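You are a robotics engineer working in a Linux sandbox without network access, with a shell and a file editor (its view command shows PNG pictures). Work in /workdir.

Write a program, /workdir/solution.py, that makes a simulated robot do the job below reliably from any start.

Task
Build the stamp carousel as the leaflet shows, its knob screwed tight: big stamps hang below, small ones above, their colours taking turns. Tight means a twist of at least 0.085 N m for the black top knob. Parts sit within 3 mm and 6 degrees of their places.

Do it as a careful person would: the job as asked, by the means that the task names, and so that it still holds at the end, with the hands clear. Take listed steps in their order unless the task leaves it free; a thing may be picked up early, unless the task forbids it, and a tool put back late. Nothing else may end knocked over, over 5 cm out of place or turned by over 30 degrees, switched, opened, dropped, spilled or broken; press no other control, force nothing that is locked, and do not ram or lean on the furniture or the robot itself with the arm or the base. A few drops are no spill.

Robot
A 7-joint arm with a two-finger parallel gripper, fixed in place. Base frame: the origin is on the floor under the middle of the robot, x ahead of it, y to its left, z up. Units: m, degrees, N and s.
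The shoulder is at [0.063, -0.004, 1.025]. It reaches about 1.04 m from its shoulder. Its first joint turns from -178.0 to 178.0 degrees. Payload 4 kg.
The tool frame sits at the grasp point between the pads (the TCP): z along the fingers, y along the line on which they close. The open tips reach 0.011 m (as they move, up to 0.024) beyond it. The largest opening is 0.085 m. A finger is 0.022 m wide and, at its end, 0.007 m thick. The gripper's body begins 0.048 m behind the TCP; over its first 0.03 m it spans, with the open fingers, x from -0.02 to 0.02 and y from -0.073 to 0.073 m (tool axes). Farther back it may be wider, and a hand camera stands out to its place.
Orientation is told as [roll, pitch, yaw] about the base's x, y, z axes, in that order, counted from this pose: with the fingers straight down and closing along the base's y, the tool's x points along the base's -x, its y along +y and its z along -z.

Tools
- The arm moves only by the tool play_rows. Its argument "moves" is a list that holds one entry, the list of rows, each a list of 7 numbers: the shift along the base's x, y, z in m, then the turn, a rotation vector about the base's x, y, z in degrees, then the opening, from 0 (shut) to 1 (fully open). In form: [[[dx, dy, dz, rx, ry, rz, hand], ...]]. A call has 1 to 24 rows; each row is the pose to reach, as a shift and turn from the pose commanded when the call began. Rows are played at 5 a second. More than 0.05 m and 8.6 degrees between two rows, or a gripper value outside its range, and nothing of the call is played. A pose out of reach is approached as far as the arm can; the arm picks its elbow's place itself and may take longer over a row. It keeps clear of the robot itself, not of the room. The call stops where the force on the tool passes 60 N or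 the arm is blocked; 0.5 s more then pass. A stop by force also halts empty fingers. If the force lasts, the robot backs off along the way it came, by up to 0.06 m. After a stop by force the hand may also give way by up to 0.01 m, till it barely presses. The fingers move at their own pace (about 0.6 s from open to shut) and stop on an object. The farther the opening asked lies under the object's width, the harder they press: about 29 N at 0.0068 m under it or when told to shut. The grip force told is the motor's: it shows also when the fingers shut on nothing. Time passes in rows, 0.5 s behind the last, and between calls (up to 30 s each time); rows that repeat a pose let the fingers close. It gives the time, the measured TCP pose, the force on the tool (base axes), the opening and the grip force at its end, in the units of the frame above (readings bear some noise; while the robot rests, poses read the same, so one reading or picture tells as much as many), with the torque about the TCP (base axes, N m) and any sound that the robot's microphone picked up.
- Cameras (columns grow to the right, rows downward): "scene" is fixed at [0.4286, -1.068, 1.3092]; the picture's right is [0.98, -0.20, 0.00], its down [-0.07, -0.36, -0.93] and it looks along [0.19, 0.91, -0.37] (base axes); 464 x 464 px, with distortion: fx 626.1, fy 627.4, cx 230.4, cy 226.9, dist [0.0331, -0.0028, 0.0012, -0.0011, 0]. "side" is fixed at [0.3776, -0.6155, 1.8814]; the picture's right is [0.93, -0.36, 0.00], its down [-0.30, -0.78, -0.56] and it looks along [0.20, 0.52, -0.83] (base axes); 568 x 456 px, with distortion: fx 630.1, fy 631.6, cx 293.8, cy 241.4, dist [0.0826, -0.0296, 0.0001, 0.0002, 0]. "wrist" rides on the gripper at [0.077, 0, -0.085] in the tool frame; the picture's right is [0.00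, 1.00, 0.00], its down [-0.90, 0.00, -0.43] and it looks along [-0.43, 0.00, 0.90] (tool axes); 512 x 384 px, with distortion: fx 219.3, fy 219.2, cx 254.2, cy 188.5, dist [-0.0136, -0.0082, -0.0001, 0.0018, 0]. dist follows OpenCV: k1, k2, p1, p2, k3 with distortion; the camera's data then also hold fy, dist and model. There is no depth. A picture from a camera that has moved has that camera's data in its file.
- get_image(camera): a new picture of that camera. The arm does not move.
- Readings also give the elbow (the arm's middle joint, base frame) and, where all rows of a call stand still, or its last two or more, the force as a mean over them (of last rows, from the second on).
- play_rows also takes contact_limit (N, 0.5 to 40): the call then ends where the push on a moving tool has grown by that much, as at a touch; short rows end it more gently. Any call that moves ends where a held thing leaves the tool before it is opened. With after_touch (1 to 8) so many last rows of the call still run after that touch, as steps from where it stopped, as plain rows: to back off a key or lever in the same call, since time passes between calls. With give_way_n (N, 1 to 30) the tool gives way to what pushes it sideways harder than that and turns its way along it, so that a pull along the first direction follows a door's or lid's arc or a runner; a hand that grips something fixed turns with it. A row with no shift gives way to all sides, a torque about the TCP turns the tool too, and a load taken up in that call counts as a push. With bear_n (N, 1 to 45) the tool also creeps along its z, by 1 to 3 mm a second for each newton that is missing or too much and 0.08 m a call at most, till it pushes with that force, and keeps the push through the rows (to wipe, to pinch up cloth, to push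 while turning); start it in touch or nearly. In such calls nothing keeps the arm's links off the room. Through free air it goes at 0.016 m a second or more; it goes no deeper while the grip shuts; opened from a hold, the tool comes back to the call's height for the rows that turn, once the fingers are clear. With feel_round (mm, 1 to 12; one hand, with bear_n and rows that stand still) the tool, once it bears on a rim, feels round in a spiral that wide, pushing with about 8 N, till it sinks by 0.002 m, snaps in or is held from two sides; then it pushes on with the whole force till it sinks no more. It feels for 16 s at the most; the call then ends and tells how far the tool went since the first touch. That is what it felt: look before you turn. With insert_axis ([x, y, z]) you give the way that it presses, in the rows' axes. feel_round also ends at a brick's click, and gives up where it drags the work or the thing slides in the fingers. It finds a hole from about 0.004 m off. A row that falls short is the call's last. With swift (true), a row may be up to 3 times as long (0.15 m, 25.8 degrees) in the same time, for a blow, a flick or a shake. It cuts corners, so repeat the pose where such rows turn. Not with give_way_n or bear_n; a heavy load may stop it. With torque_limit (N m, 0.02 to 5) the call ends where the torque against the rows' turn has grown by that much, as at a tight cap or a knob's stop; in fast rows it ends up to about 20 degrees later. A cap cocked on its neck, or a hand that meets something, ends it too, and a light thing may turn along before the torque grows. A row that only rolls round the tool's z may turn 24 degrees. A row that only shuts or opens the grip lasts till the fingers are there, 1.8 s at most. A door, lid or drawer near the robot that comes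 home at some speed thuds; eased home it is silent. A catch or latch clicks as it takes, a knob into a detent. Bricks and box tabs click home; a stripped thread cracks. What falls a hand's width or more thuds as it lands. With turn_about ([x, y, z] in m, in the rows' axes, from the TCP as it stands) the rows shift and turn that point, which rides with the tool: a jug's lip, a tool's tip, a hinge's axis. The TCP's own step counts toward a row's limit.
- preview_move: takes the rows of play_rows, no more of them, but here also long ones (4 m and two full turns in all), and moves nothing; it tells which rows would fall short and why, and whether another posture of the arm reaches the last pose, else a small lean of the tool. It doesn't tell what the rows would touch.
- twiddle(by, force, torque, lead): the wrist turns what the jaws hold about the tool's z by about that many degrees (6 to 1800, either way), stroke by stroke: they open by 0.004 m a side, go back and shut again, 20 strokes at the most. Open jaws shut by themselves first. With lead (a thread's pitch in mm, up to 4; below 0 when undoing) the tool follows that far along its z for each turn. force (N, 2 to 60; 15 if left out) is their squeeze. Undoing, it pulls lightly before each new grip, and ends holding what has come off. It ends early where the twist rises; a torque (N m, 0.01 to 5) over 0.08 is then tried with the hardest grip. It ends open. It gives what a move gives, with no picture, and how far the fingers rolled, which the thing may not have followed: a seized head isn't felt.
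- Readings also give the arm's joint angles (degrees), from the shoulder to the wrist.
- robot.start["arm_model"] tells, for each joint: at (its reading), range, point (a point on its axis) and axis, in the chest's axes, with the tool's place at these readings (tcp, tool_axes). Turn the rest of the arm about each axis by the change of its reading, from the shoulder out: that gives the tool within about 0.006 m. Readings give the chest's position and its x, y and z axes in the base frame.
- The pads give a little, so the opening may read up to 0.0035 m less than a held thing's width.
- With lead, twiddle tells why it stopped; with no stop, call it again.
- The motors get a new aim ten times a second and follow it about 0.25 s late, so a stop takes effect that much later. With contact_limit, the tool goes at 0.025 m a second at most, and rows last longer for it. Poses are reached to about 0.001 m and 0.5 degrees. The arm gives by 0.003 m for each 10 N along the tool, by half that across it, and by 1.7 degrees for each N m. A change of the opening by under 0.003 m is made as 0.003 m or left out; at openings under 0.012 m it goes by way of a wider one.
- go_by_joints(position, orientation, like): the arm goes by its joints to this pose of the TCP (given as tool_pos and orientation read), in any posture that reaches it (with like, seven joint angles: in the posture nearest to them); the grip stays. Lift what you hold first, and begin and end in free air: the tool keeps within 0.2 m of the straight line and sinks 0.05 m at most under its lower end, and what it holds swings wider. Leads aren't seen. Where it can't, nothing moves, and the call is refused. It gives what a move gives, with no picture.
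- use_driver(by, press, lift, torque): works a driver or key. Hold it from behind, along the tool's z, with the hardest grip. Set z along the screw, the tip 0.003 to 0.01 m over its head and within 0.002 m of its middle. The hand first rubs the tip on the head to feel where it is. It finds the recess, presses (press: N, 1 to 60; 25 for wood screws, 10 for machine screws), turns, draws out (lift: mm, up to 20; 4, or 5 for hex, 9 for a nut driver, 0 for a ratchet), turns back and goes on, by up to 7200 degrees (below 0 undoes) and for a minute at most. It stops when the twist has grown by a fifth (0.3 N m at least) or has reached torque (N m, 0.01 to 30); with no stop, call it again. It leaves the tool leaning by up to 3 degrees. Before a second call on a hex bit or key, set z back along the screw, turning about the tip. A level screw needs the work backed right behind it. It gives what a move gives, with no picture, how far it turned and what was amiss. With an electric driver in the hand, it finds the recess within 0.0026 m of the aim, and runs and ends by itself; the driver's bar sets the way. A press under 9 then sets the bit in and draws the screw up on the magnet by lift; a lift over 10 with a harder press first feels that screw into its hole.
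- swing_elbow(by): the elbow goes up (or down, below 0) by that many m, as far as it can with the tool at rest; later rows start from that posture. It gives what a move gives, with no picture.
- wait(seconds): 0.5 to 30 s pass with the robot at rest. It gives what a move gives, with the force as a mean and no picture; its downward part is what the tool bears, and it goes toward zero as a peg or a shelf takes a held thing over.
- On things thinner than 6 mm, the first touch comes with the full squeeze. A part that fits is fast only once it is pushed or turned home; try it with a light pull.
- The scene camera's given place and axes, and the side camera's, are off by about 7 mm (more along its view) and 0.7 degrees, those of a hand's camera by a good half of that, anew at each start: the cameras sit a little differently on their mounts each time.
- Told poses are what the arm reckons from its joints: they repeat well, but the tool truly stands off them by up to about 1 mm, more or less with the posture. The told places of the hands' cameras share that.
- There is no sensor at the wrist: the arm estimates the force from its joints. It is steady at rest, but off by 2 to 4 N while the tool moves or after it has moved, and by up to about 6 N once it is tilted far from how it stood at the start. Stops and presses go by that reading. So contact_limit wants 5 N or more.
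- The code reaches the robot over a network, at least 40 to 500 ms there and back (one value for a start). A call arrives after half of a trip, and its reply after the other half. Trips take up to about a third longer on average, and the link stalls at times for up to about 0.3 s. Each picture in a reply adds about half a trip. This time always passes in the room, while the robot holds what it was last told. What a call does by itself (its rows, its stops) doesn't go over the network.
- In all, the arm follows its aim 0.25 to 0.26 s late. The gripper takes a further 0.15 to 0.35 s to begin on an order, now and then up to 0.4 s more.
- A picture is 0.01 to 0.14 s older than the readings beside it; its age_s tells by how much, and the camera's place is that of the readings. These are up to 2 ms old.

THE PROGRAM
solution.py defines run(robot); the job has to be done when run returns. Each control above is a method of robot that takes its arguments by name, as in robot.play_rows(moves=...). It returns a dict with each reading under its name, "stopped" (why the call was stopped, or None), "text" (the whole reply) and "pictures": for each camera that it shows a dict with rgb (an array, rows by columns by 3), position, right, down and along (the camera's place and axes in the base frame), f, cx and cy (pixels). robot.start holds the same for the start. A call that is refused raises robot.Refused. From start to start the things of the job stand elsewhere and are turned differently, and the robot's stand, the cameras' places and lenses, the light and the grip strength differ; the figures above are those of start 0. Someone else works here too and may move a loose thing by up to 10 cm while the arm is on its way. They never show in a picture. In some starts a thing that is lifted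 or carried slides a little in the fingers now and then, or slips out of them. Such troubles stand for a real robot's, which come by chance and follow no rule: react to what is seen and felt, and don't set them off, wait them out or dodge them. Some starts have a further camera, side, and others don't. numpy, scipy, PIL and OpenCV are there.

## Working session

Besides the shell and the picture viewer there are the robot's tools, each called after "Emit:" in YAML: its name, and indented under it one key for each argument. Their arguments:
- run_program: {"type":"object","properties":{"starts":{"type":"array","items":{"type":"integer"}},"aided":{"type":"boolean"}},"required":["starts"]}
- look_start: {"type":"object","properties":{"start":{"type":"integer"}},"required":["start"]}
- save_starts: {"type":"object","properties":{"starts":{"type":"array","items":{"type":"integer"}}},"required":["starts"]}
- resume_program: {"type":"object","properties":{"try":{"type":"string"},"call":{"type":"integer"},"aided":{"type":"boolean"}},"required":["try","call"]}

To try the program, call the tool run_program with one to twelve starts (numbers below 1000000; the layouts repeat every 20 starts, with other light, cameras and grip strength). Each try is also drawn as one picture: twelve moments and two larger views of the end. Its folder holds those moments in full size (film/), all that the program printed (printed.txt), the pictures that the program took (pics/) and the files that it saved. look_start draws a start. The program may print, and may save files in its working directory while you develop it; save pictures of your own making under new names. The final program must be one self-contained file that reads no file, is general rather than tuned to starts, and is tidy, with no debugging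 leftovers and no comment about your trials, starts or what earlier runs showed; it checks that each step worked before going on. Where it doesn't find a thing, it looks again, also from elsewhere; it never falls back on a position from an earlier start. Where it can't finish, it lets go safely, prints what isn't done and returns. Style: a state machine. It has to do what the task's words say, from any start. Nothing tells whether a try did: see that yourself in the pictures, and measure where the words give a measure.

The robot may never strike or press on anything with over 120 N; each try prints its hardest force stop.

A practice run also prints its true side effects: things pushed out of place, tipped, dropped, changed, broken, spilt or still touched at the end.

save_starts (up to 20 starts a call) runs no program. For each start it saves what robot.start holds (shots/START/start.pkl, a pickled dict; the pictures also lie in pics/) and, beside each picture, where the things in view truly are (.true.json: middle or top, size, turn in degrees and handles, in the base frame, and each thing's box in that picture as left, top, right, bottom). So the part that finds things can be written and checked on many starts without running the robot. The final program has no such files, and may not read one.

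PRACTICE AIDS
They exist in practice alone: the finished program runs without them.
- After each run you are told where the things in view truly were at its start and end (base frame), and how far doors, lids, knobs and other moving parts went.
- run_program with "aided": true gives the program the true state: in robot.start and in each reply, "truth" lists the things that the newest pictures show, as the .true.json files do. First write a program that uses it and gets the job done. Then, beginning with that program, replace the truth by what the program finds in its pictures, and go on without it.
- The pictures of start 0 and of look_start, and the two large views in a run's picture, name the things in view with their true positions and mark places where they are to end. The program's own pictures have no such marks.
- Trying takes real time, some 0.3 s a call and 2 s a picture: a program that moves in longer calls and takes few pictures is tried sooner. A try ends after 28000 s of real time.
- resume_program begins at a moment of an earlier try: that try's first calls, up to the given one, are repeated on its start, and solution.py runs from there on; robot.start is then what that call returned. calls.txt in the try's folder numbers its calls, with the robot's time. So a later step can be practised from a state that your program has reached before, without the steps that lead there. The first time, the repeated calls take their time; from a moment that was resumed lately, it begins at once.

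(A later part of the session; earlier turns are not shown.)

Emit:
run_program:
  starts: [33,34,35,36,37,38,39,40,41,42,43,44]

```text
start 33: the program ran to its end; ended at 733 s after 476 calls; force stops 0; side effects: none; picture: runs/020_start33/film.png
truly, at the start (base frame, m): carousel foot middle [0.728, 0.018, 0.841], turned -88.0 degrees; steel sleeve middle [0.576, 0.076, 0.772], turned -88.0 degrees; white washer middle [0.629, 0.077, 0.754], turned -88.0 degrees; big stamp wheel middle [0.74, 0.193, 0.756], turned -88.0 degrees; big red stamp middle [0.627, 0.143, 0.773], turned -88.0 degrees; big blue stamp middle [0.569, 0.141, 0.773], turned -88.0 degrees; big red stamp middle [0.625, 0.205, 0.773], turned -88.0 degrees; big blue stamp middle [0.567, 0.203, 0.773], turned -88.0 degrees; big red stamp middle [0.566, 0.265, 0.773], turned -88.0 degrees; big blue stamp middle [0.624, 0.267, 0.773], turned -88.0 degrees; steel sleeve middle [0.58, -0.048, 0.772], turned -88.0 degrees; white washer middle [0.633, -0.047, 0.754], turned -88.0 degrees; small stamp wheel middle [0.757, -0.146, 0.756], turned -88.0 degrees; small green stamp middle [0.634, -0.113, 0.768], turned -88.0 degrees; small yellow stamp middle [0.576, -0.114, 0.768], turned -88.0 degrees; small green stamp middle [0.636, -0.175, 0.768], turned -88.0 degrees
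truly, at the end (base frame, m): carousel foot middle [0.728, 0.018, 0.841], turned -88.0 degrees; steel sleeve middle [0.728, 0.018, 0.871], turned -84.0 degrees; white washer middle [0.728, 0.018, 0.817], turned 72.0 degrees; big stamp wheel middle [0.728, 0.018, 0.831], turned -86.0 degrees; big red stamp middle [0.676, 0.043, 0.81], turned -144.0 degrees; big blue stamp middle [0.725, 0.073, 0.81], turned 149.0 degrees; big red stamp middle [0.776, 0.049, 0.81], turned 107.0 degrees; big blue stamp middle [0.779, -0.007, 0.81], turned 33.0 degrees; big red stamp middle [0.732, -0.037, 0.81], turned -28.0 degrees; big blue stamp middle [0.681, -0.014, 0.81], turned -85.0 degrees; steel sleeve middle [0.728, 0.018, 0.788], turned -99.0 degrees; white washer middle [0.728, 0.018, 0.9], turned -106.0 degrees; small stamp wheel middle [0.728, 0.018, 0.914], turned -88.0 degrees; small green stamp middle [0.693, 0.036, 0.896], turned -149.0 degrees; small yellow stamp middle [0.727, 0.057, 0.896], turned 151.0 degrees; small green stamp middle [0.764, 0.04, 0.896], turned 94.0 degrees
Setback in THREAD: the part slipped out of the fingers
Setback in SCREW: the knob is not on the rod
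Setback in CHOOSE: no knob is to be seen within reach
Setback in CHOOSE: no knob is to be seen within reach
Setback in CHOOSE: no knob is to be seen within reach
Setback in CHOOSE: no knob is to be seen within reach
Setback in CHOOSE: no knob is to be seen within reach
Setback in CHOOSE: no knob is to be seen within reach
Setback in CHOOSE: no knob is to be seen within reach
Setback in CHOOSE: no knob is to be seen within reach
Setback in CHOOSE: no knob is to be seen within reach
Not done: the knob

start 34: the program ran to its end; ended at 793 s after 395 calls; force stops 0; side effects: none; picture: runs/020_start34/film.png
truly, at the start (base frame, m): carousel foot middle [0.712, 0.061, 0.841], turned -88.0 degrees; steel sleeve middle [0.56, 0.118, 0.772], turned -88.0 degrees; white washer middle [0.613, 0.12, 0.754], turned -88.0 degrees; big stamp wheel middle [0.724, 0.236, 0.756], turned -88.0 degrees; big red stamp middle [0.611, 0.186, 0.773], turned -88.0 degrees; big blue stamp middle [0.553, 0.184, 0.773], turned -88.0 degrees; big red stamp middle [0.609, 0.248, 0.773], turned -88.0 degrees; big blue stamp middle [0.551, 0.246, 0.773], turned -88.0 degrees; big red stamp middle [0.549, 0.308, 0.773], turned -88.0 degrees; big blue stamp middle [0.607, 0.31, 0.773], turned -88.0 degrees; steel sleeve middle [0.564, -0.006, 0.772], turned -88.0 degrees; white washer middle [0.617, -0.004, 0.754], turned -88.0 degrees; small stamp wheel middle [0.742, -0.103, 0.756], turned -88.0 degrees; small green stamp middle [0.619, -0.07, 0.768], turned -88.0 degrees; small yellow stamp middle [0.561, -0.072, 0.768], turned -88.0 degrees; small green stamp middle [0.621, -0.132, 0.768], turned -88.0 degrees
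truly, at the end (base frame, m): carousel foot middle [0.712, 0.061, 0.841], turned -88.0 degrees; steel sleeve middle [0.713, 0.06, 0.788], turned -118.0 degrees; white washer middle [0.713, 0.061, 0.9], turned -149.0 degrees; big stamp wheel middle [0.712, 0.061, 0.831], turned -87.0 degrees; big red stamp middle [0.66, 0.087, 0.81], turned -148.0 degrees; big blue stamp middle [0.708, 0.119, 0.81], turned 153.0 degrees; big red stamp middle [0.761, 0.093, 0.81], turned 93.0 degrees; big blue stamp middle [0.765, 0.035, 0.81], turned 34.0 degrees; big red stamp middle [0.717, 0.003, 0.81], turned -27.0 degrees; big blue stamp middle [0.664, 0.027, 0.81], turned -86.0 degrees; steel sleeve middle [0.712, 0.061, 0.871], turned -85.0 degrees; white washer middle [0.713, 0.06, 0.817], turned -149.0 degrees; small stamp wheel middle [0.713, 0.061, 0.914], turned -89.0 degrees; small green stamp middle [0.677, 0.081, 0.896], turned -149.0 degrees; small yellow stamp middle [0.712, 0.101, 0.896], turned 149.0 degrees; small green stamp middle [0.747, 0.082, 0.896], turned 90.0 degrees
The carousel is built, and its knob is tight.

start 35: the program ran to its end; ended at 877 s after 408 calls; force stops 0; side effects: none; picture: runs/020_start35/film.png
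truly, at the start (base frame, m): carousel foot middle [0.715, 0.05, 0.841], turned -90.0 degrees; steel sleeve middle [0.565, 0.112, 0.772], turned -90.0 degrees; white washer middle [0.618, 0.112, 0.754], turned -90.0 degrees; big stamp wheel middle [0.732, 0.225, 0.756], turned -90.0 degrees; big red stamp middle [0.618, 0.178, 0.773], turned -90.0 degrees; big blue stamp middle [0.56, 0.178, 0.773], turned -90.0 degrees; big red stamp middle [0.618, 0.24, 0.773], turned -90.0 degrees; big blue stamp middle [0.56, 0.24, 0.773], turned -90.0 degrees; big red stamp middle [0.56, 0.302, 0.773], turned -90.0 degrees; big blue stamp middle [0.618, 0.302, 0.773], turned -90.0 degrees; steel sleeve middle [0.565, -0.012, 0.772], turned -90.0 degrees; white washer middle [0.618, -0.012, 0.754], turned -90.0 degrees; small stamp wheel middle [0.74, -0.115, 0.756], turned -90.0 degrees; small green stamp middle [0.618, -0.078, 0.768], turned -90.0 degrees; small yellow stamp middle [0.56, -0.078, 0.768], turned -90.0 degrees; small green stamp middle [0.618, -0.14, 0.768], turned -90.0 degrees
truly, at the end (base frame, m): carousel foot middle [0.715, 0.05, 0.841], turned -90.0 degrees; steel sleeve middle [0.715, 0.05, 0.788], turned -120.0 degrees; white washer middle [0.715, 0.049, 0.817], turned 11.0 degrees; big stamp wheel middle [0.715, 0.049, 0.831], turned -89.0 degrees; big red stamp middle [0.664, 0.077, 0.81], turned -148.0 degrees; big blue stamp middle [0.714, 0.108, 0.81], turned 151.0 degrees; big red stamp middle [0.765, 0.08, 0.81], turned 91.0 degrees; big blue stamp middle [0.766, 0.022, 0.81], turned 32.0 degrees; big red stamp middle [0.717, -0.009, 0.81], turned -28.0 degrees; big blue stamp middle [0.666, 0.018, 0.81], turned -88.0 degrees; steel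 sleeve middle [0.715, 0.05, 0.871], turned -87.0 degrees; white washer middle [0.715, 0.049, 0.9], turned -150.0 degrees; small stamp wheel middle [0.715, 0.05, 0.914], turned -91.0 degrees; small green stamp middle [0.681, 0.07, 0.896], turned -150.0 degrees; small yellow stamp middle [0.715, 0.09, 0.896], turned 150.0 degrees; small green stamp middle [0.75, 0.07, 0.896], turned 90.0 degrees
Setback in THREAD: the arm stopped short
Setback in RECOVER: the arm stopped short
The carousel is built, and its knob is tight.

start 36: the program ran to its end; ended at 773 s after 397 calls; force stops 0; side effects: none; picture: runs/020_start36/film.png
truly, at the start (base frame, m): carousel foot middle [0.713, 0.062, 0.841], turned -89.0 degrees; steel sleeve middle [0.562, 0.122, 0.772], turned -89.0 degrees; white washer middle [0.615, 0.123, 0.754], turned -89.0 degrees; big stamp wheel middle [0.727, 0.237, 0.756], turned -89.0 degrees; big red stamp middle [0.614, 0.189, 0.773], turned -89.0 degrees; big blue stamp middle [0.556, 0.188, 0.773], turned -89.0 degrees; big red stamp middle [0.613, 0.251, 0.773], turned -89.0 degrees; big blue stamp middle [0.555, 0.25, 0.773], turned -89.0 degrees; big red stamp middle [0.554, 0.312, 0.773], turned -89.0 degrees; big blue stamp middle [0.612, 0.313, 0.773], turned -89.0 degrees; steel sleeve middle [0.564, -0.002, 0.772], turned -89.0 degrees; white washer middle [0.617, -0.001, 0.754], turned -89.0 degrees; small stamp wheel middle [0.74, -0.102, 0.756], turned -89.0 degrees; small green stamp middle [0.617, -0.067, 0.768], turned -89.0 degrees; small yellow stamp middle [0.559, -0.068, 0.768], turned -89.0 degrees; small green stamp middle [0.618, -0.129, 0.768], turned -89.0 degrees
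truly, at the end (base frame, m): carousel foot middle [0.713, 0.062, 0.841], turned -89.0 degrees; steel sleeve middle [0.713, 0.062, 0.788], turned -120.0 degrees; white washer middle [0.713, 0.062, 0.9], turned -158.0 degrees; big stamp wheel middle [0.713, 0.062, 0.831], turned -88.0 degrees; big red stamp middle [0.662, 0.09, 0.81], turned -147.0 degrees; big blue stamp middle [0.711, 0.12, 0.81], turned 152.0 degrees; big red stamp middle [0.762, 0.093, 0.81], turned 91.0 degrees; big blue stamp middle [0.764, 0.035, 0.81], turned 32.0 degrees; big red stamp middle [0.716, 0.004, 0.81], turned -27.0 degrees; big blue stamp middle [0.663, 0.031, 0.81], turned -87.0 degrees; steel sleeve middle [0.712, 0.062, 0.871], turned -87.0 degrees; white washer middle [0.713, 0.062, 0.817], turned -143.0 degrees; small stamp wheel middle [0.713, 0.062, 0.914], turned -90.0 degrees; small green stamp middle [0.678, 0.082, 0.896], turned -150.0 degrees; small yellow stamp middle [0.714, 0.102, 0.896], turned 149.0 degrees; small green stamp middle [0.748, 0.081, 0.896], turned 90.0 degrees
The carousel is built, and its knob is tight.

start 37: the program ran to its end; ended at 964 s after 503 calls; force stops 0; side effects: none; picture: runs/020_start37/film.png
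truly, at the start (base frame, m): carousel foot middle [0.725, 0.061, 0.841], turned -88.0 degrees; steel sleeve middle [0.573, 0.119, 0.772], turned -88.0 degrees; white washer middle [0.626, 0.12, 0.754], turned -88.0 degrees; big stamp wheel middle [0.737, 0.237, 0.756], turned -88.0 degrees; big red stamp middle [0.624, 0.186, 0.773], turned -88.0 degrees; big blue stamp middle [0.566, 0.184, 0.773], turned -88.0 degrees; big red stamp middle [0.622, 0.248, 0.773], turned -88.0 degrees; big blue stamp middle [0.564, 0.246, 0.773], turned -88.0 degrees; big red stamp middle [0.563, 0.308, 0.773], turned -88.0 degrees; big blue stamp middle [0.62, 0.31, 0.773], turned -88.0 degrees; steel sleeve middle [0.577, -0.005, 0.772], turned -88.0 degrees; white washer middle [0.63, -0.004, 0.754], turned -88.0 degrees; small stamp wheel middle [0.755, -0.103, 0.756], turned -88.0 degrees; small green stamp middle [0.632, -0.07, 0.768], turned -88.0 degrees; small yellow stamp middle [0.574, -0.072, 0.768], turned -88.0 degrees; small green stamp middle [0.634, -0.132, 0.768], turned -88.0 degrees
truly, at the end (base frame, m): carousel foot middle [0.725, 0.061, 0.841], turned -88.0 degrees; steel sleeve middle [0.725, 0.061, 0.871], turned -47.0 degrees; white washer middle [0.726, 0.061, 0.9], turned -128.0 degrees; big stamp wheel middle [0.725, 0.061, 0.831], turned -87.0 degrees; big red stamp middle [0.673, 0.088, 0.81], turned -149.0 degrees; big blue stamp middle [0.722, 0.119, 0.81], turned 151.0 degrees; big red stamp middle [0.773, 0.093, 0.81], turned 92.0 degrees; big blue stamp middle [0.778, 0.035, 0.81], turned 34.0 degrees; big red stamp middle [0.729, 0.004, 0.81], turned -26.0 degrees; big blue stamp middle [0.677, 0.028, 0.81], turned -87.0 degrees;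 steel sleeve middle [0.725, 0.061, 0.788], turned -57.0 degrees; white washer middle [0.726, 0.061, 0.817], turned -171.0 degrees; small stamp wheel middle [0.725, 0.061, 0.914], turned -89.0 degrees; small green stamp middle [0.69, 0.081, 0.896], turned -150.0 degrees; small yellow stamp middle [0.724, 0.101, 0.896], turned 150.0 degrees; small green stamp middle [0.76, 0.082, 0.896], turned 90.0 degrees
Setback in THREAD: the part slipped out of the fingers
Setback in CHOOSE: no sleeve is to be seen within reach
Setback in GRASP: the fingers missed the knob
The carousel is built, and its knob is tight.

start 38: the program ran to its end; ended at 805 s after 396 calls; force stops 0; side effects: none; picture: runs/020_start38/film.png
truly, at the start (base frame, m): carousel foot middle [0.725, 0.04, 0.841], turned -88.0 degrees; steel sleeve middle [0.573, 0.096, 0.772], turned -88.0 degrees; white washer middle [0.626, 0.098, 0.754], turned -88.0 degrees; big stamp wheel middle [0.735, 0.215, 0.756], turned -88.0 degrees; big red stamp middle [0.623, 0.164, 0.773], turned -88.0 degrees; big blue stamp middle [0.565, 0.162, 0.773], turned -88.0 degrees; big red stamp middle [0.621, 0.226, 0.773], turned -88.0 degrees; big blue stamp middle [0.563, 0.224, 0.773], turned -88.0 degrees; big red stamp middle [0.561, 0.286, 0.773], turned -88.0 degrees; big blue stamp middle [0.619, 0.288, 0.773], turned -88.0 degrees; steel sleeve middle [0.577, -0.027, 0.772], turned -88.0 degrees; white washer middle [0.63, -0.026, 0.754], turned -88.0 degrees; small stamp wheel middle [0.756, -0.124, 0.756], turned -88.0 degrees; small green stamp middle [0.632, -0.092, 0.768], turned -88.0 degrees; small yellow stamp middle [0.575, -0.094, 0.768], turned -88.0 degrees; small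 green stamp middle [0.635, -0.153, 0.768], turned -88.0 degrees
truly, at the end (base frame, m): carousel foot middle [0.725, 0.04, 0.841], turned -88.0 degrees; steel sleeve middle [0.725, 0.04, 0.871], turned -85.0 degrees; white washer middle [0.725, 0.039, 0.9], turned -147.0 degrees; big stamp wheel middle [0.725, 0.04, 0.831], turned -85.0 degrees; big red stamp middle [0.673, 0.065, 0.81], turned -146.0 degrees; big blue stamp middle [0.72, 0.098, 0.81], turned 152.0 degrees; big red stamp middle [0.774, 0.072, 0.81], turned 92.0 degrees; big blue stamp middle [0.778, 0.015, 0.81], turned 35.0 degrees; big red stamp middle [0.731, -0.018, 0.81], turned -26.0 degrees; big blue stamp middle [0.677, 0.006, 0.81], turned -87.0 degrees; steel sleeve middle [0.725, 0.04, 0.788], turned -102.0 degrees; white washer middle [0.725, 0.04, 0.817], turned -169.0 degrees; small stamp wheel middle [0.725, 0.04, 0.914], turned -89.0 degrees; small green stamp middle [0.69, 0.059, 0.896], turned -150.0 degrees; small yellow stamp middle [0.725, 0.08, 0.896], turned 149.0 degrees; small green stamp middle [0.76, 0.06, 0.896], turned 90.0 degrees
The carousel is built, and its knob is tight.

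start 39: the program ran to its end; ended at 784 s after 402 calls; force stops 0; side effects: none; picture: runs/020_start39/film.png
truly, at the start (base frame, m): carousel foot middle [0.716, 0.025, 0.841], turned -89.0 degrees; steel sleeve middle [0.565, 0.085, 0.772], turned -89.0 degrees; white washer middle [0.618, 0.086, 0.754], turned -89.0 degrees; big stamp wheel middle [0.731, 0.2, 0.756], turned -89.0 degrees; big red stamp middle [0.618, 0.152, 0.773], turned -89.0 degrees; big blue stamp middle [0.56, 0.151, 0.773], turned -89.0 degrees; big red stamp middle [0.617, 0.214, 0.773], turned -89.0 degrees; big blue stamp middle [0.559, 0.213, 0.773], turned -89.0 degrees; big red stamp middle [0.558, 0.275, 0.773], turned -89.0 degrees; big blue stamp middle [0.616, 0.276, 0.773], turned -89.0 degrees; steel sleeve middle [0.567, -0.039, 0.772], turned -89.0 degrees; white washer middle [0.62, -0.038, 0.754], turned -89.0 degrees; small stamp wheel middle [0.742, -0.14, 0.756], turned -89.0 degrees; small green stamp middle [0.62, -0.104, 0.768], turned -89.0 degrees; small yellow stamp middle [0.562, -0.105, 0.768], turned -89.0 degrees; small green stamp middle [0.621, -0.166, 0.768], turned -89.0 degrees
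truly, at the end (base frame, m): carousel foot middle [0.716, 0.024, 0.841], turned -90.0 degrees; steel sleeve middle [0.716, 0.025, 0.871], turned -87.0 degrees; white washer middle [0.716, 0.025, 0.9], turned -107.0 degrees; big stamp wheel middle [0.716, 0.025, 0.831], turned -87.0 degrees; big red stamp middle [0.666, 0.052, 0.81], turned -148.0 degrees; big blue stamp middle [0.715, 0.081, 0.81], turned 152.0 degrees; big red stamp middle [0.765, 0.055, 0.81], turned 92.0 degrees; big blue stamp middle [0.768, -0.002, 0.81], turned 33.0 degrees; big red stamp middle [0.72, -0.033, 0.81], turned -27.0 degrees; big blue stamp middle [0.668, -0.006, 0.81], turned -87.0 degrees; steel sleeve middle [0.716, 0.025, 0.788], turned -103.0 degrees; white washer middle [0.716, 0.024, 0.817], turned -168.0 degrees; small stamp wheel middle [0.716, 0.025, 0.914], turned -91.0 degrees; small green stamp middle [0.682, 0.045, 0.896], turned -152.0 degrees; small yellow stamp middle [0.717, 0.065, 0.896], turned 149.0 degrees; small green stamp middle [0.751, 0.044, 0.896], turned 89.0 degrees
The carousel is built, and its knob is tight.

start 40: the program ran to its end; ended at 771 s after 395 calls; force stops 0; side effects: none; picture: runs/020_start40/film.png
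truly, at the start (base frame, m): carousel foot middle [0.722, 0.023, 0.841], turned -89.0 degrees; steel sleeve middle [0.57, 0.081, 0.772], turned -89.0 degrees; white washer middle [0.623, 0.082, 0.754], turned -89.0 degrees; big stamp wheel middle [0.734, 0.198, 0.756], turned -89.0 degrees; big red stamp middle [0.622, 0.148, 0.773], turned -89.0 degrees; big blue stamp middle [0.564, 0.147, 0.773], turned -89.0 degrees; big red stamp middle [0.62, 0.21, 0.773], turned -89.0 degrees; big blue stamp middle [0.562, 0.209, 0.773], turned -89.0 degrees; big red stamp middle [0.561, 0.271, 0.773], turned -89.0 degrees; big blue stamp middle [0.619, 0.272, 0.773], turned -89.0 degrees; steel sleeve middle [0.573, -0.043, 0.772], turned -89.0 degrees; white washer middle [0.626, -0.042, 0.754], turned -89.0 degrees; small stamp wheel middle [0.751, -0.142, 0.756], turned -89.0 degrees; small green stamp middle [0.628, -0.108, 0.768], turned -89.0 degrees; small yellow stamp middle [0.57, -0.109, 0.768], turned -89.0 degrees; small green stamp middle [0.63, -0.17, 0.768], turned -89.0 degrees
truly, at the end (base frame, m): carousel foot middle [0.722, 0.022, 0.841], turned -93.0 degrees; steel sleeve middle [0.722, 0.022, 0.871], turned -90.0 degrees; white washer middle [0.722, 0.022, 0.817], turned -19.0 degrees; big stamp wheel middle [0.722, 0.022, 0.831], turned -91.0 degrees; big red stamp middle [0.673, 0.052, 0.81], turned -152.0 degrees; big blue stamp middle [0.724, 0.08, 0.81], turned 147.0 degrees; big red stamp middle [0.773, 0.05, 0.81], turned 88.0 degrees; big blue stamp middle [0.773, -0.008, 0.81], turned 29.0 degrees; big red stamp middle [0.722, -0.036, 0.81], turned -31.0 degrees; big blue stamp middle [0.672, -0.007, 0.81], turned -91.0 degrees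; steel sleeve middle [0.722, 0.022, 0.788], turned -107.0 degrees; white washer middle [0.722, 0.022, 0.9], turned -165.0 degrees; small stamp wheel middle [0.722, 0.022, 0.914], turned -94.0 degrees; small green stamp middle [0.689, 0.044, 0.896], turned -154.0 degrees; small yellow stamp middle [0.726, 0.061, 0.896], turned 144.0 degrees; small green stamp middle [0.759, 0.039, 0.896], turned 86.0 degrees
The carousel is built, and its knob is tight.

start 41: the program ran to its end; ended at 824 s after 395 calls; force stops 0; side effects: none; picture: runs/020_start41/film.png
truly, at the start (base frame, m): carousel foot middle [0.716, 0.049, 0.841], turned -88.0 degrees; steel sleeve middle [0.564, 0.106, 0.772], turned -88.0 degrees; white washer middle [0.617, 0.108, 0.754], turned -88.0 degrees; big stamp wheel middle [0.727, 0.224, 0.756], turned -88.0 degrees; big red stamp middle [0.615, 0.174, 0.773], turned -88.0 degrees; big blue stamp middle [0.557, 0.172, 0.773], turned -88.0 degrees; big red stamp middle [0.613, 0.236, 0.773], turned -88.0 degrees; big blue stamp middle [0.555, 0.234, 0.773], turned -88.0 degrees; big red stamp middle [0.553, 0.296, 0.773], turned -88.0 degrees; big blue stamp middle [0.611, 0.298, 0.773], turned -88.0 degrees; steel sleeve middle [0.567, -0.018, 0.772], turned -88.0 degrees; white washer middle [0.62, -0.016, 0.754], turned -88.0 degrees; small stamp wheel middle [0.745, -0.115, 0.756], turned -88.0 degrees; small green stamp middle [0.622, -0.082, 0.768], turned -88.0 degrees; small yellow stamp middle [0.564, -0.084, 0.768], turned -88.0 degrees; small green stamp middle [0.624, -0.144, 0.768], turned -88.0 degrees
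truly, at the end (base frame, m): carousel foot middle [0.716, 0.049, 0.841], turned -88.0 degrees; steel sleeve middle [0.716, 0.048, 0.788], turned -119.0 degrees; white washer middle [0.716, 0.048, 0.9], turned -144.0 degrees; big stamp wheel middle [0.716, 0.049, 0.831], turned -87.0 degrees; big red stamp middle [0.664, 0.075, 0.81], turned -148.0 degrees; big blue stamp middle [0.713, 0.107, 0.81], turned 151.0 degrees; big red stamp middle [0.764, 0.08, 0.81], turned 92.0 degrees; big blue stamp middle [0.768, 0.023, 0.81], turned 33.0 degrees; big red stamp middle [0.72, -0.009, 0.81], turned -27.0 degrees; big blue stamp middle [0.667, 0.016, 0.81], turned -87.0 degrees; steel sleeve middle [0.715, 0.049, 0.871], turned -85.0 degrees; white washer middle [0.716, 0.049, 0.817], turned -149.0 degrees; small stamp wheel middle [0.716, 0.048, 0.914], turned -89.0 degrees; small green stamp middle [0.68, 0.067, 0.896], turned -149.0 degrees; small yellow stamp middle [0.714, 0.088, 0.896], turned 151.0 degrees; small green stamp middle [0.75, 0.069, 0.896], turned 91.0 degrees
The carousel is built, and its knob is tight.

start 42: the program ran to its end; ended at 802 s after 402 calls; force stops 0; side effects: none; picture: runs/020_start42/film.png
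truly, at the start (base frame, m): carousel foot middle [0.714, 0.037, 0.841], turned -89.0 degrees; steel sleeve middle [0.564, 0.097, 0.772], turned -89.0 degrees; white washer middle [0.617, 0.097, 0.754], turned -89.0 degrees; big stamp wheel middle [0.729, 0.212, 0.756], turned -89.0 degrees; big red stamp middle [0.616, 0.163, 0.773], turned -89.0 degrees; big blue stamp middle [0.558, 0.163, 0.773], turned -89.0 degrees; big red stamp middle [0.615, 0.225, 0.773], turned -89.0 degrees; big blue stamp middle [0.557, 0.225, 0.773], turned -89.0 degrees; big red stamp middle [0.556, 0.287, 0.773], turned -89.0 degrees; big blue stamp middle [0.614, 0.287, 0.773], turned -89.0 degrees; steel sleeve middle [0.565, -0.027, 0.772], turned -89.0 degrees; white washer middle [0.618, -0.027, 0.754], turned -89.0 degrees; small stamp wheel middle [0.741, -0.128, 0.756], turned -89.0 degrees; small green stamp middle [0.619, -0.093, 0.768], turned -89.0 degrees; small yellow stamp middle [0.561, -0.093, 0.768], turned -89.0 degrees; small green stamp middle [0.62, -0.155, 0.768], turned -89.0 degrees
truly, at the end (base frame, m): carousel foot middle [0.714, 0.037, 0.841], turned -91.0 degrees; steel sleeve middle [0.714, 0.037, 0.788], turned -121.0 degrees; white washer middle [0.715, 0.036, 0.9], turned -154.0 degrees; big stamp wheel middle [0.715, 0.037, 0.831], turned -90.0 degrees; big red stamp middle [0.665, 0.065, 0.81], turned -150.0 degrees; big blue stamp middle [0.715, 0.094, 0.81], turned 150.0 degrees; big red stamp middle [0.765, 0.066, 0.81], turned 90.0 degrees; big blue stamp middle [0.765, 0.008, 0.81], turned 31.0 degrees; big red stamp middle [0.715, -0.022, 0.81], turned -29.0 degrees; big blue stamp middle [0.664, 0.007, 0.81], turned -89.0 degrees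; steel sleeve middle [0.714, 0.036, 0.871], turned -89.0 degrees; white washer middle [0.715, 0.036, 0.817], turned -148.0 degrees; small stamp wheel middle [0.715, 0.036, 0.914], turned -92.0 degrees; small green stamp middle [0.681, 0.057, 0.896], turned -152.0 degrees; small yellow stamp middle [0.717, 0.075, 0.896], turned 147.0 degrees; small green stamp middle [0.751, 0.055, 0.896], turned 88.0 degrees
The carousel is built, and its knob is tight.

start 43: the program ran to its end; ended at 815 s after 432 calls; force stops 0; side effects: none; picture: runs/020_start43/film.png
truly, at the start (base frame, m): carousel foot middle [0.723, 0.013, 0.841], turned -88.0 degrees; steel sleeve middle [0.571, 0.069, 0.772], turned -88.0 degrees; white washer middle [0.624, 0.072, 0.754], turned -88.0 degrees; big stamp wheel middle [0.733, 0.189, 0.756], turned -88.0 degrees; big red stamp middle [0.621, 0.137, 0.773], turned -88.0 degrees; big blue stamp middle [0.563, 0.135, 0.773], turned -88.0 degrees; big red stamp middle [0.619, 0.199, 0.773], turned -88.0 degrees; big blue stamp middle [0.561, 0.197, 0.773], turned -88.0 degrees; big red stamp middle [0.558, 0.259, 0.773], turned -88.0 degrees; big blue stamp middle [0.616, 0.261, 0.773], turned -88.0 degrees; steel sleeve middle [0.576, -0.054, 0.772], turned -88.0 degrees; white washer middle [0.629, -0.052, 0.754], turned -88.0 degrees; small stamp wheel middle [0.754, -0.151, 0.756], turned -88.0 degrees; small green stamp middle [0.631, -0.118, 0.768], turned -88.0 degrees; small yellow stamp middle [0.573, -0.121, 0.768], turned -88.0 degrees; small green stamp middle [0.634, -0.18, 0.768], turned -88.0 degrees
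truly, at the end (base frame, m): carousel foot middle [0.723, 0.012, 0.841], turned -88.0 degrees; steel sleeve middle [0.723, 0.013, 0.871], turned -86.0 degrees; white washer middle [0.724, 0.012, 0.817], turned 74.0 degrees; big stamp wheel middle [0.723, 0.013, 0.831], turned -86.0 degrees; big red stamp middle [0.671, 0.038, 0.81], turned -147.0 degrees; big blue stamp middle [0.719, 0.071, 0.81], turned 152.0 degrees; big red stamp middle [0.771, 0.045, 0.81], turned 93.0 degrees; big blue stamp middle [0.776, -0.013, 0.81], turned 34.0 degrees; big red stamp middle [0.728, -0.046, 0.81], turned -27.0 degrees; big blue stamp middle [0.675, -0.021, 0.81], turned -87.0 degrees; steel sleeve middle [0.723, 0.013, 0.788], turned -91.0 degrees; white washer middle [0.723, 0.012, 0.9], turned -149.0 degrees; small stamp wheel middle [0.723, 0.012, 0.914], turned -89.0 degrees; small green stamp middle [0.688, 0.032, 0.896], turned -150.0 degrees; small yellow stamp middle [0.722, 0.052, 0.896], turned 150.0 degrees; small green stamp middle [0.758, 0.032, 0.896], turned 90.0 degrees
Setback in THREAD: the part slipped out of the fingers
Setback in THREAD: the part found no seat
The carousel is built, and its knob is tight.

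start 44: the program ran to its end; ended at 774 s after 415 calls; force stops 0; side effects: none; picture: runs/020_start44/film.png
truly, at the start (base frame, m): carousel foot middle [0.719, 0.064, 0.841], turned -90.0 degrees; steel sleeve middle [0.569, 0.125, 0.772], turned -90.0 degrees; white washer middle [0.622, 0.125, 0.754], turned -90.0 degrees; big stamp wheel middle [0.735, 0.239, 0.756], turned -90.0 degrees; big red stamp middle [0.621, 0.191, 0.773], turned -90.0 degrees; big blue stamp middle [0.563, 0.191, 0.773], turned -90.0 degrees; big red stamp middle [0.621, 0.253, 0.773], turned -90.0 degrees; big blue stamp middle [0.563, 0.253, 0.773], turned -90.0 degrees; big red stamp middle [0.563, 0.315, 0.773], turned -90.0 degrees; big blue stamp middle [0.621, 0.315, 0.773], turned -90.0 degrees; steel sleeve middle [0.569, 0.001, 0.772], turned -90.0 degrees; white washer middle [0.622, 0.001, 0.754], turned -90.0 degrees; small stamp wheel middle [0.745, -0.101, 0.756], turned -90.0 degrees; small green stamp middle [0.623, -0.065, 0.768], turned -90.0 degrees; small yellow stamp middle [0.565, -0.065, 0.768], turned -90.0 degrees; small green stamp middle [0.623, -0.127, 0.768], turned -90.0 degrees
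truly, at the end (base frame, m): carousel foot middle [0.719, 0.063, 0.841], turned -90.0 degrees; steel sleeve middle [0.719, 0.064, 0.788], turned -89.0 degrees; white washer middle [0.72, 0.063, 0.817], turned 48.0 degrees; big stamp wheel middle [0.719, 0.063, 0.831], turned -88.0 degrees; big red stamp middle [0.669, 0.09, 0.81], turned -149.0 degrees; big blue stamp middle [0.717, 0.121, 0.81], turned 152.0 degrees; big red stamp middle [0.768, 0.094, 0.81], turned 92.0 degrees; big blue stamp middle [0.77, 0.036, 0.81], turned 32.0 degrees; big red stamp middle [0.722, 0.005, 0.81], turned -27.0 degrees; big blue stamp middle [0.67, 0.032, 0.81], turned -88.0 degrees; steel sleeve middle [0.719, 0.064, 0.871], turned -87.0 degrees; white washer middle [0.719, 0.063, 0.9], turned 170.0 degrees; small stamp wheel middle [0.719, 0.063, 0.914], turned -91.0 degrees; small green stamp middle [0.685, 0.084, 0.896], turned -150.0 degrees; small yellow stamp middle [0.72, 0.103, 0.896], turned 148.0 degrees; small green stamp middle [0.754, 0.083, 0.896], turned 90.0 degrees
Setback in THREAD: the part found no seat
The carousel is built, and its knob is tight.
```

```bash
cd /workdir
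cat > tr.sh <<'E'
#!/bin/bash
# tr.sh run n_before n_after [k]: context round k-th AFTER
f=runs/$1/trace.txt
n=$(grep -n "^AFTER" $f | sed -n "${4:-1}p" | cut -d: -f1)
sed -n "$((n-$2)),$((n+$3))p" $f | cut -c1-${W:-230}
E
chmod +x tr.sh; ./tr.sh 020_start33 14 12 1; echo ......; ./tr.sh 020_start33 32 22 2
```

```text
   call 220 play_rows {'contact_limit': 7} [0.7243, 0.018, 0.9163] F [0.7, -0.9, 2.9] w 0.0208 stopped in row 11: the force on the tool changed by as much  {}
     settle [0.7045, 0.0183, 0.9678, 0.0, 20.0798] err [-0.2  0.3 -0.2] F [0.1, -0.5, 1.7]
CHECK t=348.1 step=5 fork=1
   pic 41 call 223
     fit fit_wheel big wheel at [0.7274 0.0186 0.8197] d [-0.1  0.4  0.3] lean [-0.9  0.8] yaw 150.7 sup 0.71/128
     fit on_rod washer at [0.7269 0.0181 0.8991] d [-0.2 -0.4 -0. ] lean [0. 0.]  sup 0.91/44
CHOOSE t=348.1 step=6 fork=1
GRASP t=348.1 step=6 fork=1
   pic 42 call 226
     fit grasp small wheel at [ 0.7571 -0.146   0.7441] d [-0.1  0.7 -0. ] lean [0. 0.] yaw -28.4 sup 1.00/182
   call 228 play_rows {'contact_limit': 7} [0.7489, -0.1466, 0.777] F [0.8, -1.5, 2.3] w 0.0328  {}
     settle [0.7491, -0.146, 0.777, 0.0, 30.0] err [ 0.1 -0.2 -0.3] F [0.6, -1.4, 2.3]
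THREAD t=359.3 step=6 fork=1
   call 232 play_rows {} [0.7488, -0.1458, 0.8035] F [1.3, -0.1, 2.6] w 0.0 stopped in row 1: the held thing left the tool; the commande {}
AFTER t=360.0 step=6 fork=1 the part slipped out of the fingers State.THREAD
RECOVER t=360.0 step=6 fork=1
     settle [0.749, -0.1455, 0.8432, 0.1173, 29.9777] err [ 0.2 -0.5 -0.1] F [0.1, -1.3, 2.2]
SURVEY t=362.8 step=6 fork=1
   pic 43 call 237
   pic 44 call 239
   pic 45 call 241
   rod [0.7271 0.0186 0.7441] yaw 1.6 ['red', 'blue', 'red', 'blue', 'red', 'blue'] small wheel [757, -147, 744] 0.89; small green [636, -175, 744] 1.00; small green [579, -238, 744] 1.00; small green [634, -113, 744] 1.00; small 
CHOOSE t=372.6 step=6 fork=1
GRASP t=372.6 step=6 fork=1
   pic 46 call 243
     fit grasp small wheel at [ 0.7561 -0.1466  0.7441] d [-0.8  0.3  0. ] lean [0. 0.] yaw -30.9 sup 0.99/184
   call 245 play_rows {'contact_limit': 7} [0.7479, -0.1471, 0.7767] F [-0.8, -0.4, 2.2] w 0.0345  {}
......
   pic 65 call 359
     fit grasp small yellow stamp at [ 0.6374 -0.2365  0.7441] d [ 0.1 -0.1  0. ] lean [0. 0.]  sup 1.00/35
   call 361 play_rows {'contact_limit': 7} [0.6347, -0.2369, 0.8055] F [-0.1, -1.4, 2.2] w 0.0315  {}
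     settle [0.6341, -0.2365, 0.8045, 0.0, 20.0] err [0.9 0.  0.6] F [0.0, -1.0, 2.1]
HANG t=557.0 step=7 fork=1
   pic 66 call 369
     fit look_at_work small yellow stamp at [0.6649 0.0518 0.8826] d [ 0.4 -0.  -1.2] lean [-0.1  0.1]  sup 0.83/18
     fit fit_wheel small wheel at [0.7274 0.0176 0.903 ] d [0.3 0.4 0.1] lean [1. 1.] yaw 90.9 sup 0.51/123
     settle [0.6685, 0.0491, 0.9461, 0.0, 19.8731] err [-0.9 -0.1 -1.1] F [-0.6, -1.8, 1.9]
   call 371 play_rows {'contact_limit': 6} [0.6896, 0.0365, 0.9458] F [-1.9, -1.1, 1.1] w 0.0165  {}
PARK t=566.9 step=7 fork=1
   call 372 play_rows {'contact_limit': 9} [0.6902, -0.0043, 0.945] F [0.0, -0.7, 0.3] w 0.0165  {}
   call 373 play_rows {'contact_limit': 5} [0.6899, -0.0039, 0.9383] F [-0.3, -0.2, 2.4] w 0.0165  {}
     settle [0.6801, -0.0035, 0.9665, 0.0, 19.8731] err [-0.5 -0.3 -0.4] F [0.1, 0.2, 0.3]
CHECK t=574.7 step=7 fork=1
   pic 67 call 376
     fit fit_wheel small wheel at [0.7275 0.0174 0.9029] d [ 0.1 -0.1 -0.1] lean [-0.1  0.4] yaw 151.4 sup 0.74/120
     fit hung_stamp small yellow stamp at [ 0.6926 -0.004   0.8721] d [-0.8 -0.5 -0.8] lean [0. 0.]  sup 1.00/37
     fit hung_stamp small yellow stamp at [ 0.6853 -0.0086  0.8729] d [-0.4 -0.5 -0.1] lean [0. 0.]  sup 0.22/32
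CHOOSE t=574.7 step=8 fork=1
GRASP t=574.7 step=8 fork=1
   pic 68 call 379
     fit grasp knob at [0.5981 0.0144 0.7441] d [ 0.5 -0.2  0. ] lean [0. 0.]  sup 1.00/44
   call 381 play_rows {'contact_limit': 7} [0.5986, 0.0143, 0.7745] F [-0.8, -1.4, 0.3] w 0.0405  {}
     settle [0.5981, 0.0144, 0.7731, -150.0, 0.0] err [0.5 0.2 1.1] F [-0.7, -1.4, 0.2]
MOUNT t=589.4 step=8 fork=1
   pic 69 call 388
     fit fit_wheel small wheel at [0.7279 0.0175 0.9028] d [-0.   0.2 -0.1] lean [-1.   0.3] yaw 151.7 sup 0.54/103
     settle [0.727, 0.0176, 0.9812, 0.0, -0.0409] err [-0.4  0.1 -0.6] F [0.2, -0.7, 0.6]
   call 391 play_rows {'contact_limit': 5} [0.7272, 0.0177, 0.9646] F [-2.3, 1.1, -2.3] w 0.0255 stopped in row 13: the force on the tool changed by as much  {}
SCREW t=603.4 step=8 fork=1
   call 392 twiddle {'by': 900, 'force': 15, 'torque': 0.12, 'lead': 1.0} [0.7283, 0.0172, 0.9647] F [-0.5, 0.1, -0.5] w 0.0 the grip shut on nothing {'heard': 'thud', 'fingers rolled': 170.0}
AFTER t=626.1 step=8 fork=1 the knob is not on the rod State.SCREW
RECOVER t=626.1 step=8 fork=1
     settle [0.7283, 0.0173, 0.9844, 10.1347, -0.0454] err [-0.4 -0.8 -0.2] F [0.2, -0.2, 1.1]
SURVEY t=628.7 step=8 fork=1
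   pic 70 call 397
   pic 71 call 399
   pic 72 call 401
   rod [0.7275 0.0176 0.7441] yaw 1.6 ['green', 'yellow', 'green', 'yellow', 'green', 'yellow'] knob [883, 8, 735] 1.00
CHOOSE t=638.4 step=8 fork=1
AFTER t=638.4 step=8 fork=1 no knob is to be seen within reach State.CHOOSE
RECOVER t=638.4 step=8 fork=1
     settle [0.5975, 0.1876, 0.9841, 0.0, 25.0] err [-0.2  0.1  0.2] F [-0.2, -1.4, 1.6]
SURVEY t=640.5 step=8 fork=1
   pic 73 call 406
   pic 74 call 408
   pic 75 call 410
   rod [0.7275 0.0176 0.7441] yaw 1.6 ['green', 'yellow', 'green', 'yellow', 'green', 'yellow'] knob [884, 8, 735] 1.00
CHOOSE t=649.6 step=8 fork=1
AFTER t=649.6 step=8 fork=1 no knob is to be seen within reach State.CHOOSE
RECOVER t=649.6 step=8 fork=1
     settle [0.5975, 0.1876, 0.9841, 0.0, 25.0] err [-0.1  0.3 -0.1] F [-1.3, -0.7, 2.2]
SURVEY t=651.8 step=8 fork=1
   pic 76 call 415
```

```bash
cd /workdir && for r in runs/020_start* runs/017_start* runs/016_start*; do echo "== $r"; awk '/^MOUNT/{f=1} f&&/call/&&!/pic/{print} /^TIGHTEN|^AFTER/{f=0}' $r/trace.txt | sed -e "s/play_rows//; s/{'by.*lead': 1.0}//; s/stopped in row//; s/the force on the tool changed by as much//; s/the twist at the wrist rose to the torque asked for/TORQUE/" | cut -c1-150 | head -5; done
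```

```text
== runs/020_start33
   call 391  {'contact_limit': 5} [0.7272, 0.0177, 0.9646] F [-2.3, 1.1, -2.3] w 0.0255  13:   {}
   call 392 twiddle  [0.7283, 0.0172, 0.9647] F [-0.5, 0.1, -0.5] w 0.0 the grip shut on nothing {'heard': 'thud', 'fingers rolled': 170.0}
== runs/020_start34
   call 373  {'contact_limit': 5} [0.7118, 0.0605, 0.9643] F [-3.0, -0.7, 0.3] w 0.0256  13:   {}
   call 374 twiddle  [0.7118, 0.0601, 0.9624] F [-2.9, -0.3, -1.3] w 0.0387  {'fingers rolled': 880.0}
   call 376 twiddle  [0.7112, 0.0598, 0.9601] F [-2.5, 0.5, 0.6] w 0.0387  {'fingers rolled': 900.0}
   call 378 twiddle  [0.7112, 0.0603, 0.9596] F [-2.9, 0.4, 0.0] w 0.0387 TORQUE {'fingers rolled': 361.0}
== runs/020_start35
   call 384  {'contact_limit': 5} [0.715, 0.0495, 0.9642] F [-1.5, -0.4, 2.8] w 0.0256  15:   {}
   call 385 twiddle  [0.7153, 0.049, 0.9626] F [1.4, -0.2, 1.6] w 0.0387  {'fingers rolled': 880.0}
   call 387 twiddle  [0.7147, 0.0491, 0.9607] F [0.8, 0.4, 1.5] w 0.0387  {'fingers rolled': 900.0}
   call 389 twiddle  [0.7158, 0.0491, 0.9589] F [0.4, -0.7, 2.6] w 0.0387 TORQUE {'fingers rolled': 361.0}
== runs/020_start36
   call 373  {'contact_limit': 5} [0.712, 0.0622, 0.9634] F [0.3, 2.0, 0.8] w 0.0255  14:   {}
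   call 374 twiddle  [0.7131, 0.0623, 0.9616] F [0.5, 0.8, -0.4] w 0.0393  {'fingers rolled': 890.0}
   call 376 twiddle  [0.713, 0.062, 0.9584] F [-2.3, 0.9, -0.5] w 0.0393  {'fingers rolled': 890.0}
   call 378 twiddle  [0.7131, 0.0622, 0.9568] F [-0.6, -0.5, -1.6] w 0.0393 TORQUE {'fingers rolled': 373.0}
== runs/020_start37
   call 481  {'contact_limit': 5} [0.7253, 0.0612, 0.9642] F [-0.8, -2.6, 0.5] w 0.026  13:   {}
   call 482 twiddle  [0.7253, 0.0615, 0.9616] F [-0.2, -0.6, 2.0] w 0.0387  {'fingers rolled': 880.0}
   call 484 twiddle  [0.7251, 0.0609, 0.9596] F [-0.8, -0.3, 1.1] w 0.0387  {'fingers rolled': 900.0}
   call 486 twiddle  [0.725, 0.061, 0.9582] F [-1.8, -1.2, -0.8] w 0.0387 TORQUE {'fingers rolled': 373.0}
== runs/020_start38
   call 373  {'contact_limit': 5} [0.7244, 0.0398, 0.9638] F [1.2, -1.1, 0.4] w 0.0257  14:   {}
   call 374 twiddle  [0.7254, 0.0397, 0.9607] F [-0.4, -0.6, -0.1] w 0.0388  {'fingers rolled': 900.0}
   call 376 twiddle  [0.7252, 0.0397, 0.9585] F [2.0, -1.6, 0.3] w 0.0388  {'fingers rolled': 860.0}
   call 378 twiddle  [0.7251, 0.0399, 0.957] F [0.7, -1.7, 0.7] w 0.0388 TORQUE {'fingers rolled': 373.0}
== runs/020_start39
   call 373  {'contact_limit': 5} [0.7154, 0.0242, 0.9638] F [-1.2, 1.1, -1.0] w 0.0256  13:   {}
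   call 374 twiddle  [0.716, 0.0245, 0.9609] F [0.5, -0.5, -0.8] w 0.0389  {'fingers rolled': 900.0}
   call 376 twiddle  [0.7159, 0.0243, 0.9581] F [-1.1, -0.2, -2.2] w 0.0389  {'fingers rolled': 860.0}
   call 378 twiddle  [0.7156, 0.0241, 0.9572] F [0.4, -0.2, -1.6] w 0.0389 TORQUE {'fingers rolled': 373.0}
== runs/020_start40
   call 373  {'contact_limit': 5} [0.7212, 0.0226, 0.9637] F [1.4, 0.3, 1.3] w 0.0256  14:   {}
   call 374 twiddle  [0.7215, 0.0223, 0.9613] F [0.3, 0.5, 0.2] w 0.0388  {'fingers rolled': 890.0}
   call 376 twiddle  [0.7219, 0.0228, 0.9602] F [1.8, -0.8, 0.9] w 0.0388  {'fingers rolled': 890.0}
   call 378 twiddle  [0.7217, 0.0217, 0.9592] F [2.2, -0.7, 0.8] w 0.0388 TORQUE {'fingers rolled': 373.0}
== runs/020_start41
   call 373  {'contact_limit': 5} [0.7153, 0.0478, 0.9644] F [-0.3, 0.3, 1.9] w 0.0256  13:   {}
   call 374 twiddle  [0.7155, 0.0478, 0.9636] F [0.0, 0.4, 1.2] w 0.039  {'fingers rolled': 890.0}
   call 376 twiddle  [0.7154, 0.0477, 0.9629] F [-1.0, -1.1, 0.0] w 0.04  {'fingers rolled': 890.0}
   call 378 twiddle  [0.7156, 0.0477, 0.9634] F [-0.6, 0.2, 0.3] w 0.0387 TORQUE {'fingers rolled': 361.0}
== runs/020_start42
   call 373  {'contact_limit': 5} [0.7145, 0.0358, 0.9628] F [0.3, -0.2, 0.5] w 0.0256  14:   {}
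   call 374 twiddle  [0.7154, 0.0359, 0.9602] F [0.0, -0.8, 2.1] w 0.0389  {'fingers rolled': 890.0}
   call 376 twiddle  [0.7146, 0.0357, 0.9578] F [-0.4, 0.4, 2.1] w 0.0389  {'fingers rolled': 890.0}
   call 378 twiddle  [0.7143, 0.0355, 0.9567] F [0.0, -0.8, 1.0] w 0.0389 TORQUE {'fingers rolled': 361.0}
== runs/020_start43
   call 409  {'contact_limit': 5} [0.7226, 0.0132, 0.966] F [-0.3, -2.5, -1.8] w 0.0257  12:   {}
   call 410  {'bear_n': 8, 'feel_round': 4, 'insert_axis': [0, 0, -1]} [0.7225, 0.0127, 0.9655] F [1.1, -4.8, 6.2] w 0.0257  {'the tool went since the
   call 411 twiddle  [0.7228, 0.0124, 0.9638] F [-1.6, -2.2, -0.6] w 0.0387  {'fingers rolled': 890.0}
   call 413 twiddle  [0.7229, 0.0122, 0.9614] F [0.8, -1.4, -1.1] w 0.0387  {'fingers rolled': 890.0}
   call 415 twiddle  [0.7232, 0.0125, 0.9606] F [0.1, -1.8, -0.4] w 0.0387 TORQUE {'fingers rolled': 361.0}
== runs/020_start44
   call 389  {'contact_limit': 5} [0.7191, 0.0638, 0.9635] F [0.3, 1.2, 2.0] w 0.0255  13:   {}
   call 390 twiddle  [0.719, 0.0639, 0.9611] F [1.4, -0.1, 1.5] w 0.0389  {'fingers rolled': 870.0}
   call 392 twiddle  [0.7187, 0.0636, 0.959] F [1.8, 0.0, 0.0] w 0.0389  {'fingers rolled': 900.0}
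   call 394 twiddle  [0.7189, 0.0637, 0.9585] F [0.4, -0.6, 0.3] w 0.0389 TORQUE {'fingers rolled': 383.0}
== runs/017_start0
   call 350  {'contact_limit': 5} [0.7215, 0.0233, 0.9639] F [-1.6, -1.1, 0.4] w 0.0256  14:   {}
   call 351 twiddle  [0.7212, 0.0233, 0.961] F [-2.1, -2.7, -1.0] w 0.0389  {'fingers rolled': 900.0}
   call 353 twiddle  [0.7225, 0.0238, 0.9591] F [-1.6, -0.2, 0.5] w 0.0389  {'fingers rolled': 860.0}
   call 355 twiddle  [0.7214, 0.0235, 0.9583] F [-0.9, 0.3, -0.2] w 0.0389 TORQUE {'fingers rolled': 373.0}
== runs/017_start20
   call 349  {'contact_limit': 5} [0.7216, 0.0229, 0.9629] F [0.2, 0.0, 1.6] w 0.0255  13:   {}
   call 350 twiddle  [0.7213, 0.023, 0.9603] F [0.8, 0.1, -0.8] w 0.0387  {'fingers rolled': 900.0}
   call 352 twiddle  [0.7221, 0.0229, 0.9577] F [0.3, -1.9, 0.8] w 0.0387  {'fingers rolled': 860.0}
   call 354 twiddle  [0.722, 0.0231, 0.957] F [0.3, -0.2, 0.7] w 0.0387 TORQUE {'fingers rolled': 373.0}
== runs/017_start28
   call 349  {'contact_limit': 5} [0.7101, 0.0209, 0.9637] F [0.3, -0.3, 1.0] w 0.0257  14:   {}
   call 350 twiddle  [0.7106, 0.0207, 0.9614] F [-0.3, 0.7, 0.6] w 0.0387  {'fingers rolled': 890.0}
   call 352 twiddle  [0.71, 0.0202, 0.9594] F [1.1, -0.2, -0.3] w 0.0387  {'fingers rolled': 900.0}
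   call 354 twiddle  [0.7096, 0.0207, 0.9589] F [-0.4, 1.2, 0.9] w 0.0387 TORQUE {'fingers rolled': 351.0}
== runs/017_start8
   call 387  {'contact_limit': 5} [0.7106, 0.0213, 0.964] F [3.0, 0.0, 1.2] w 0.0257  15:   {}
   call 388 twiddle  [0.7105, 0.0212, 0.9619] F [1.5, 1.6, 0.1] w 0.0389  {'fingers rolled': 900.0}
   call 390 twiddle  [0.7105, 0.0211, 0.9597] F [1.3, 0.3, -0.7] w 0.0389  {'fingers rolled': 870.0}
   call 392 twiddle  [0.7106, 0.0214, 0.9598] F [0.9, 0.8, -1.5] w 0.0389 TORQUE {'fingers rolled': 363.0}
== runs/016_start5
== runs/016_start7
   call 367  {'contact_limit': 5} [0.7268, 0.0208, 0.9632] F [0.2, 1.1, 0.8] w 0.0256  6:  a {}
   call 368 twiddle  [0.7264, 0.0212, 0.9603] F [0.1, 0.0, 0.5] w 0.0388  {'fingers rolled': 890.0}
   call 370 twiddle  [0.727, 0.0215, 0.9583] F [0.3, 0.6, 0.1] w 0.0388  {'fingers rolled': 890.0}
   call 372 twiddle  [0.7265, 0.0213, 0.9576] F [-0.4, 1.1, 0.4] w 0.0388 TORQUE {'fingers rolled': 361.0}
== runs/016_start8
== runs/016_start9
   call 376  {'contact_limit': 5} [0.7249, 0.0568, 0.9636] F [-0.2, -1.8, 2.0] w 0.0258  9:  a {}
   call 377 twiddle  [0.7249, 0.0567, 0.9606] F [0.7, -1.8, 0.6] w 0.0388  {'fingers rolled': 880.0}
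   call 379 twiddle  [0.7246, 0.0566, 0.9578] F [0.4, -1.1, 0.2] w 0.0388  {'fingers rolled': 900.0}
   call 381 twiddle  [0.7251, 0.057, 0.957] F [1.4, -1.5, 0.5] w 0.0388 TORQUE {'fingers rolled': 361.0}
```

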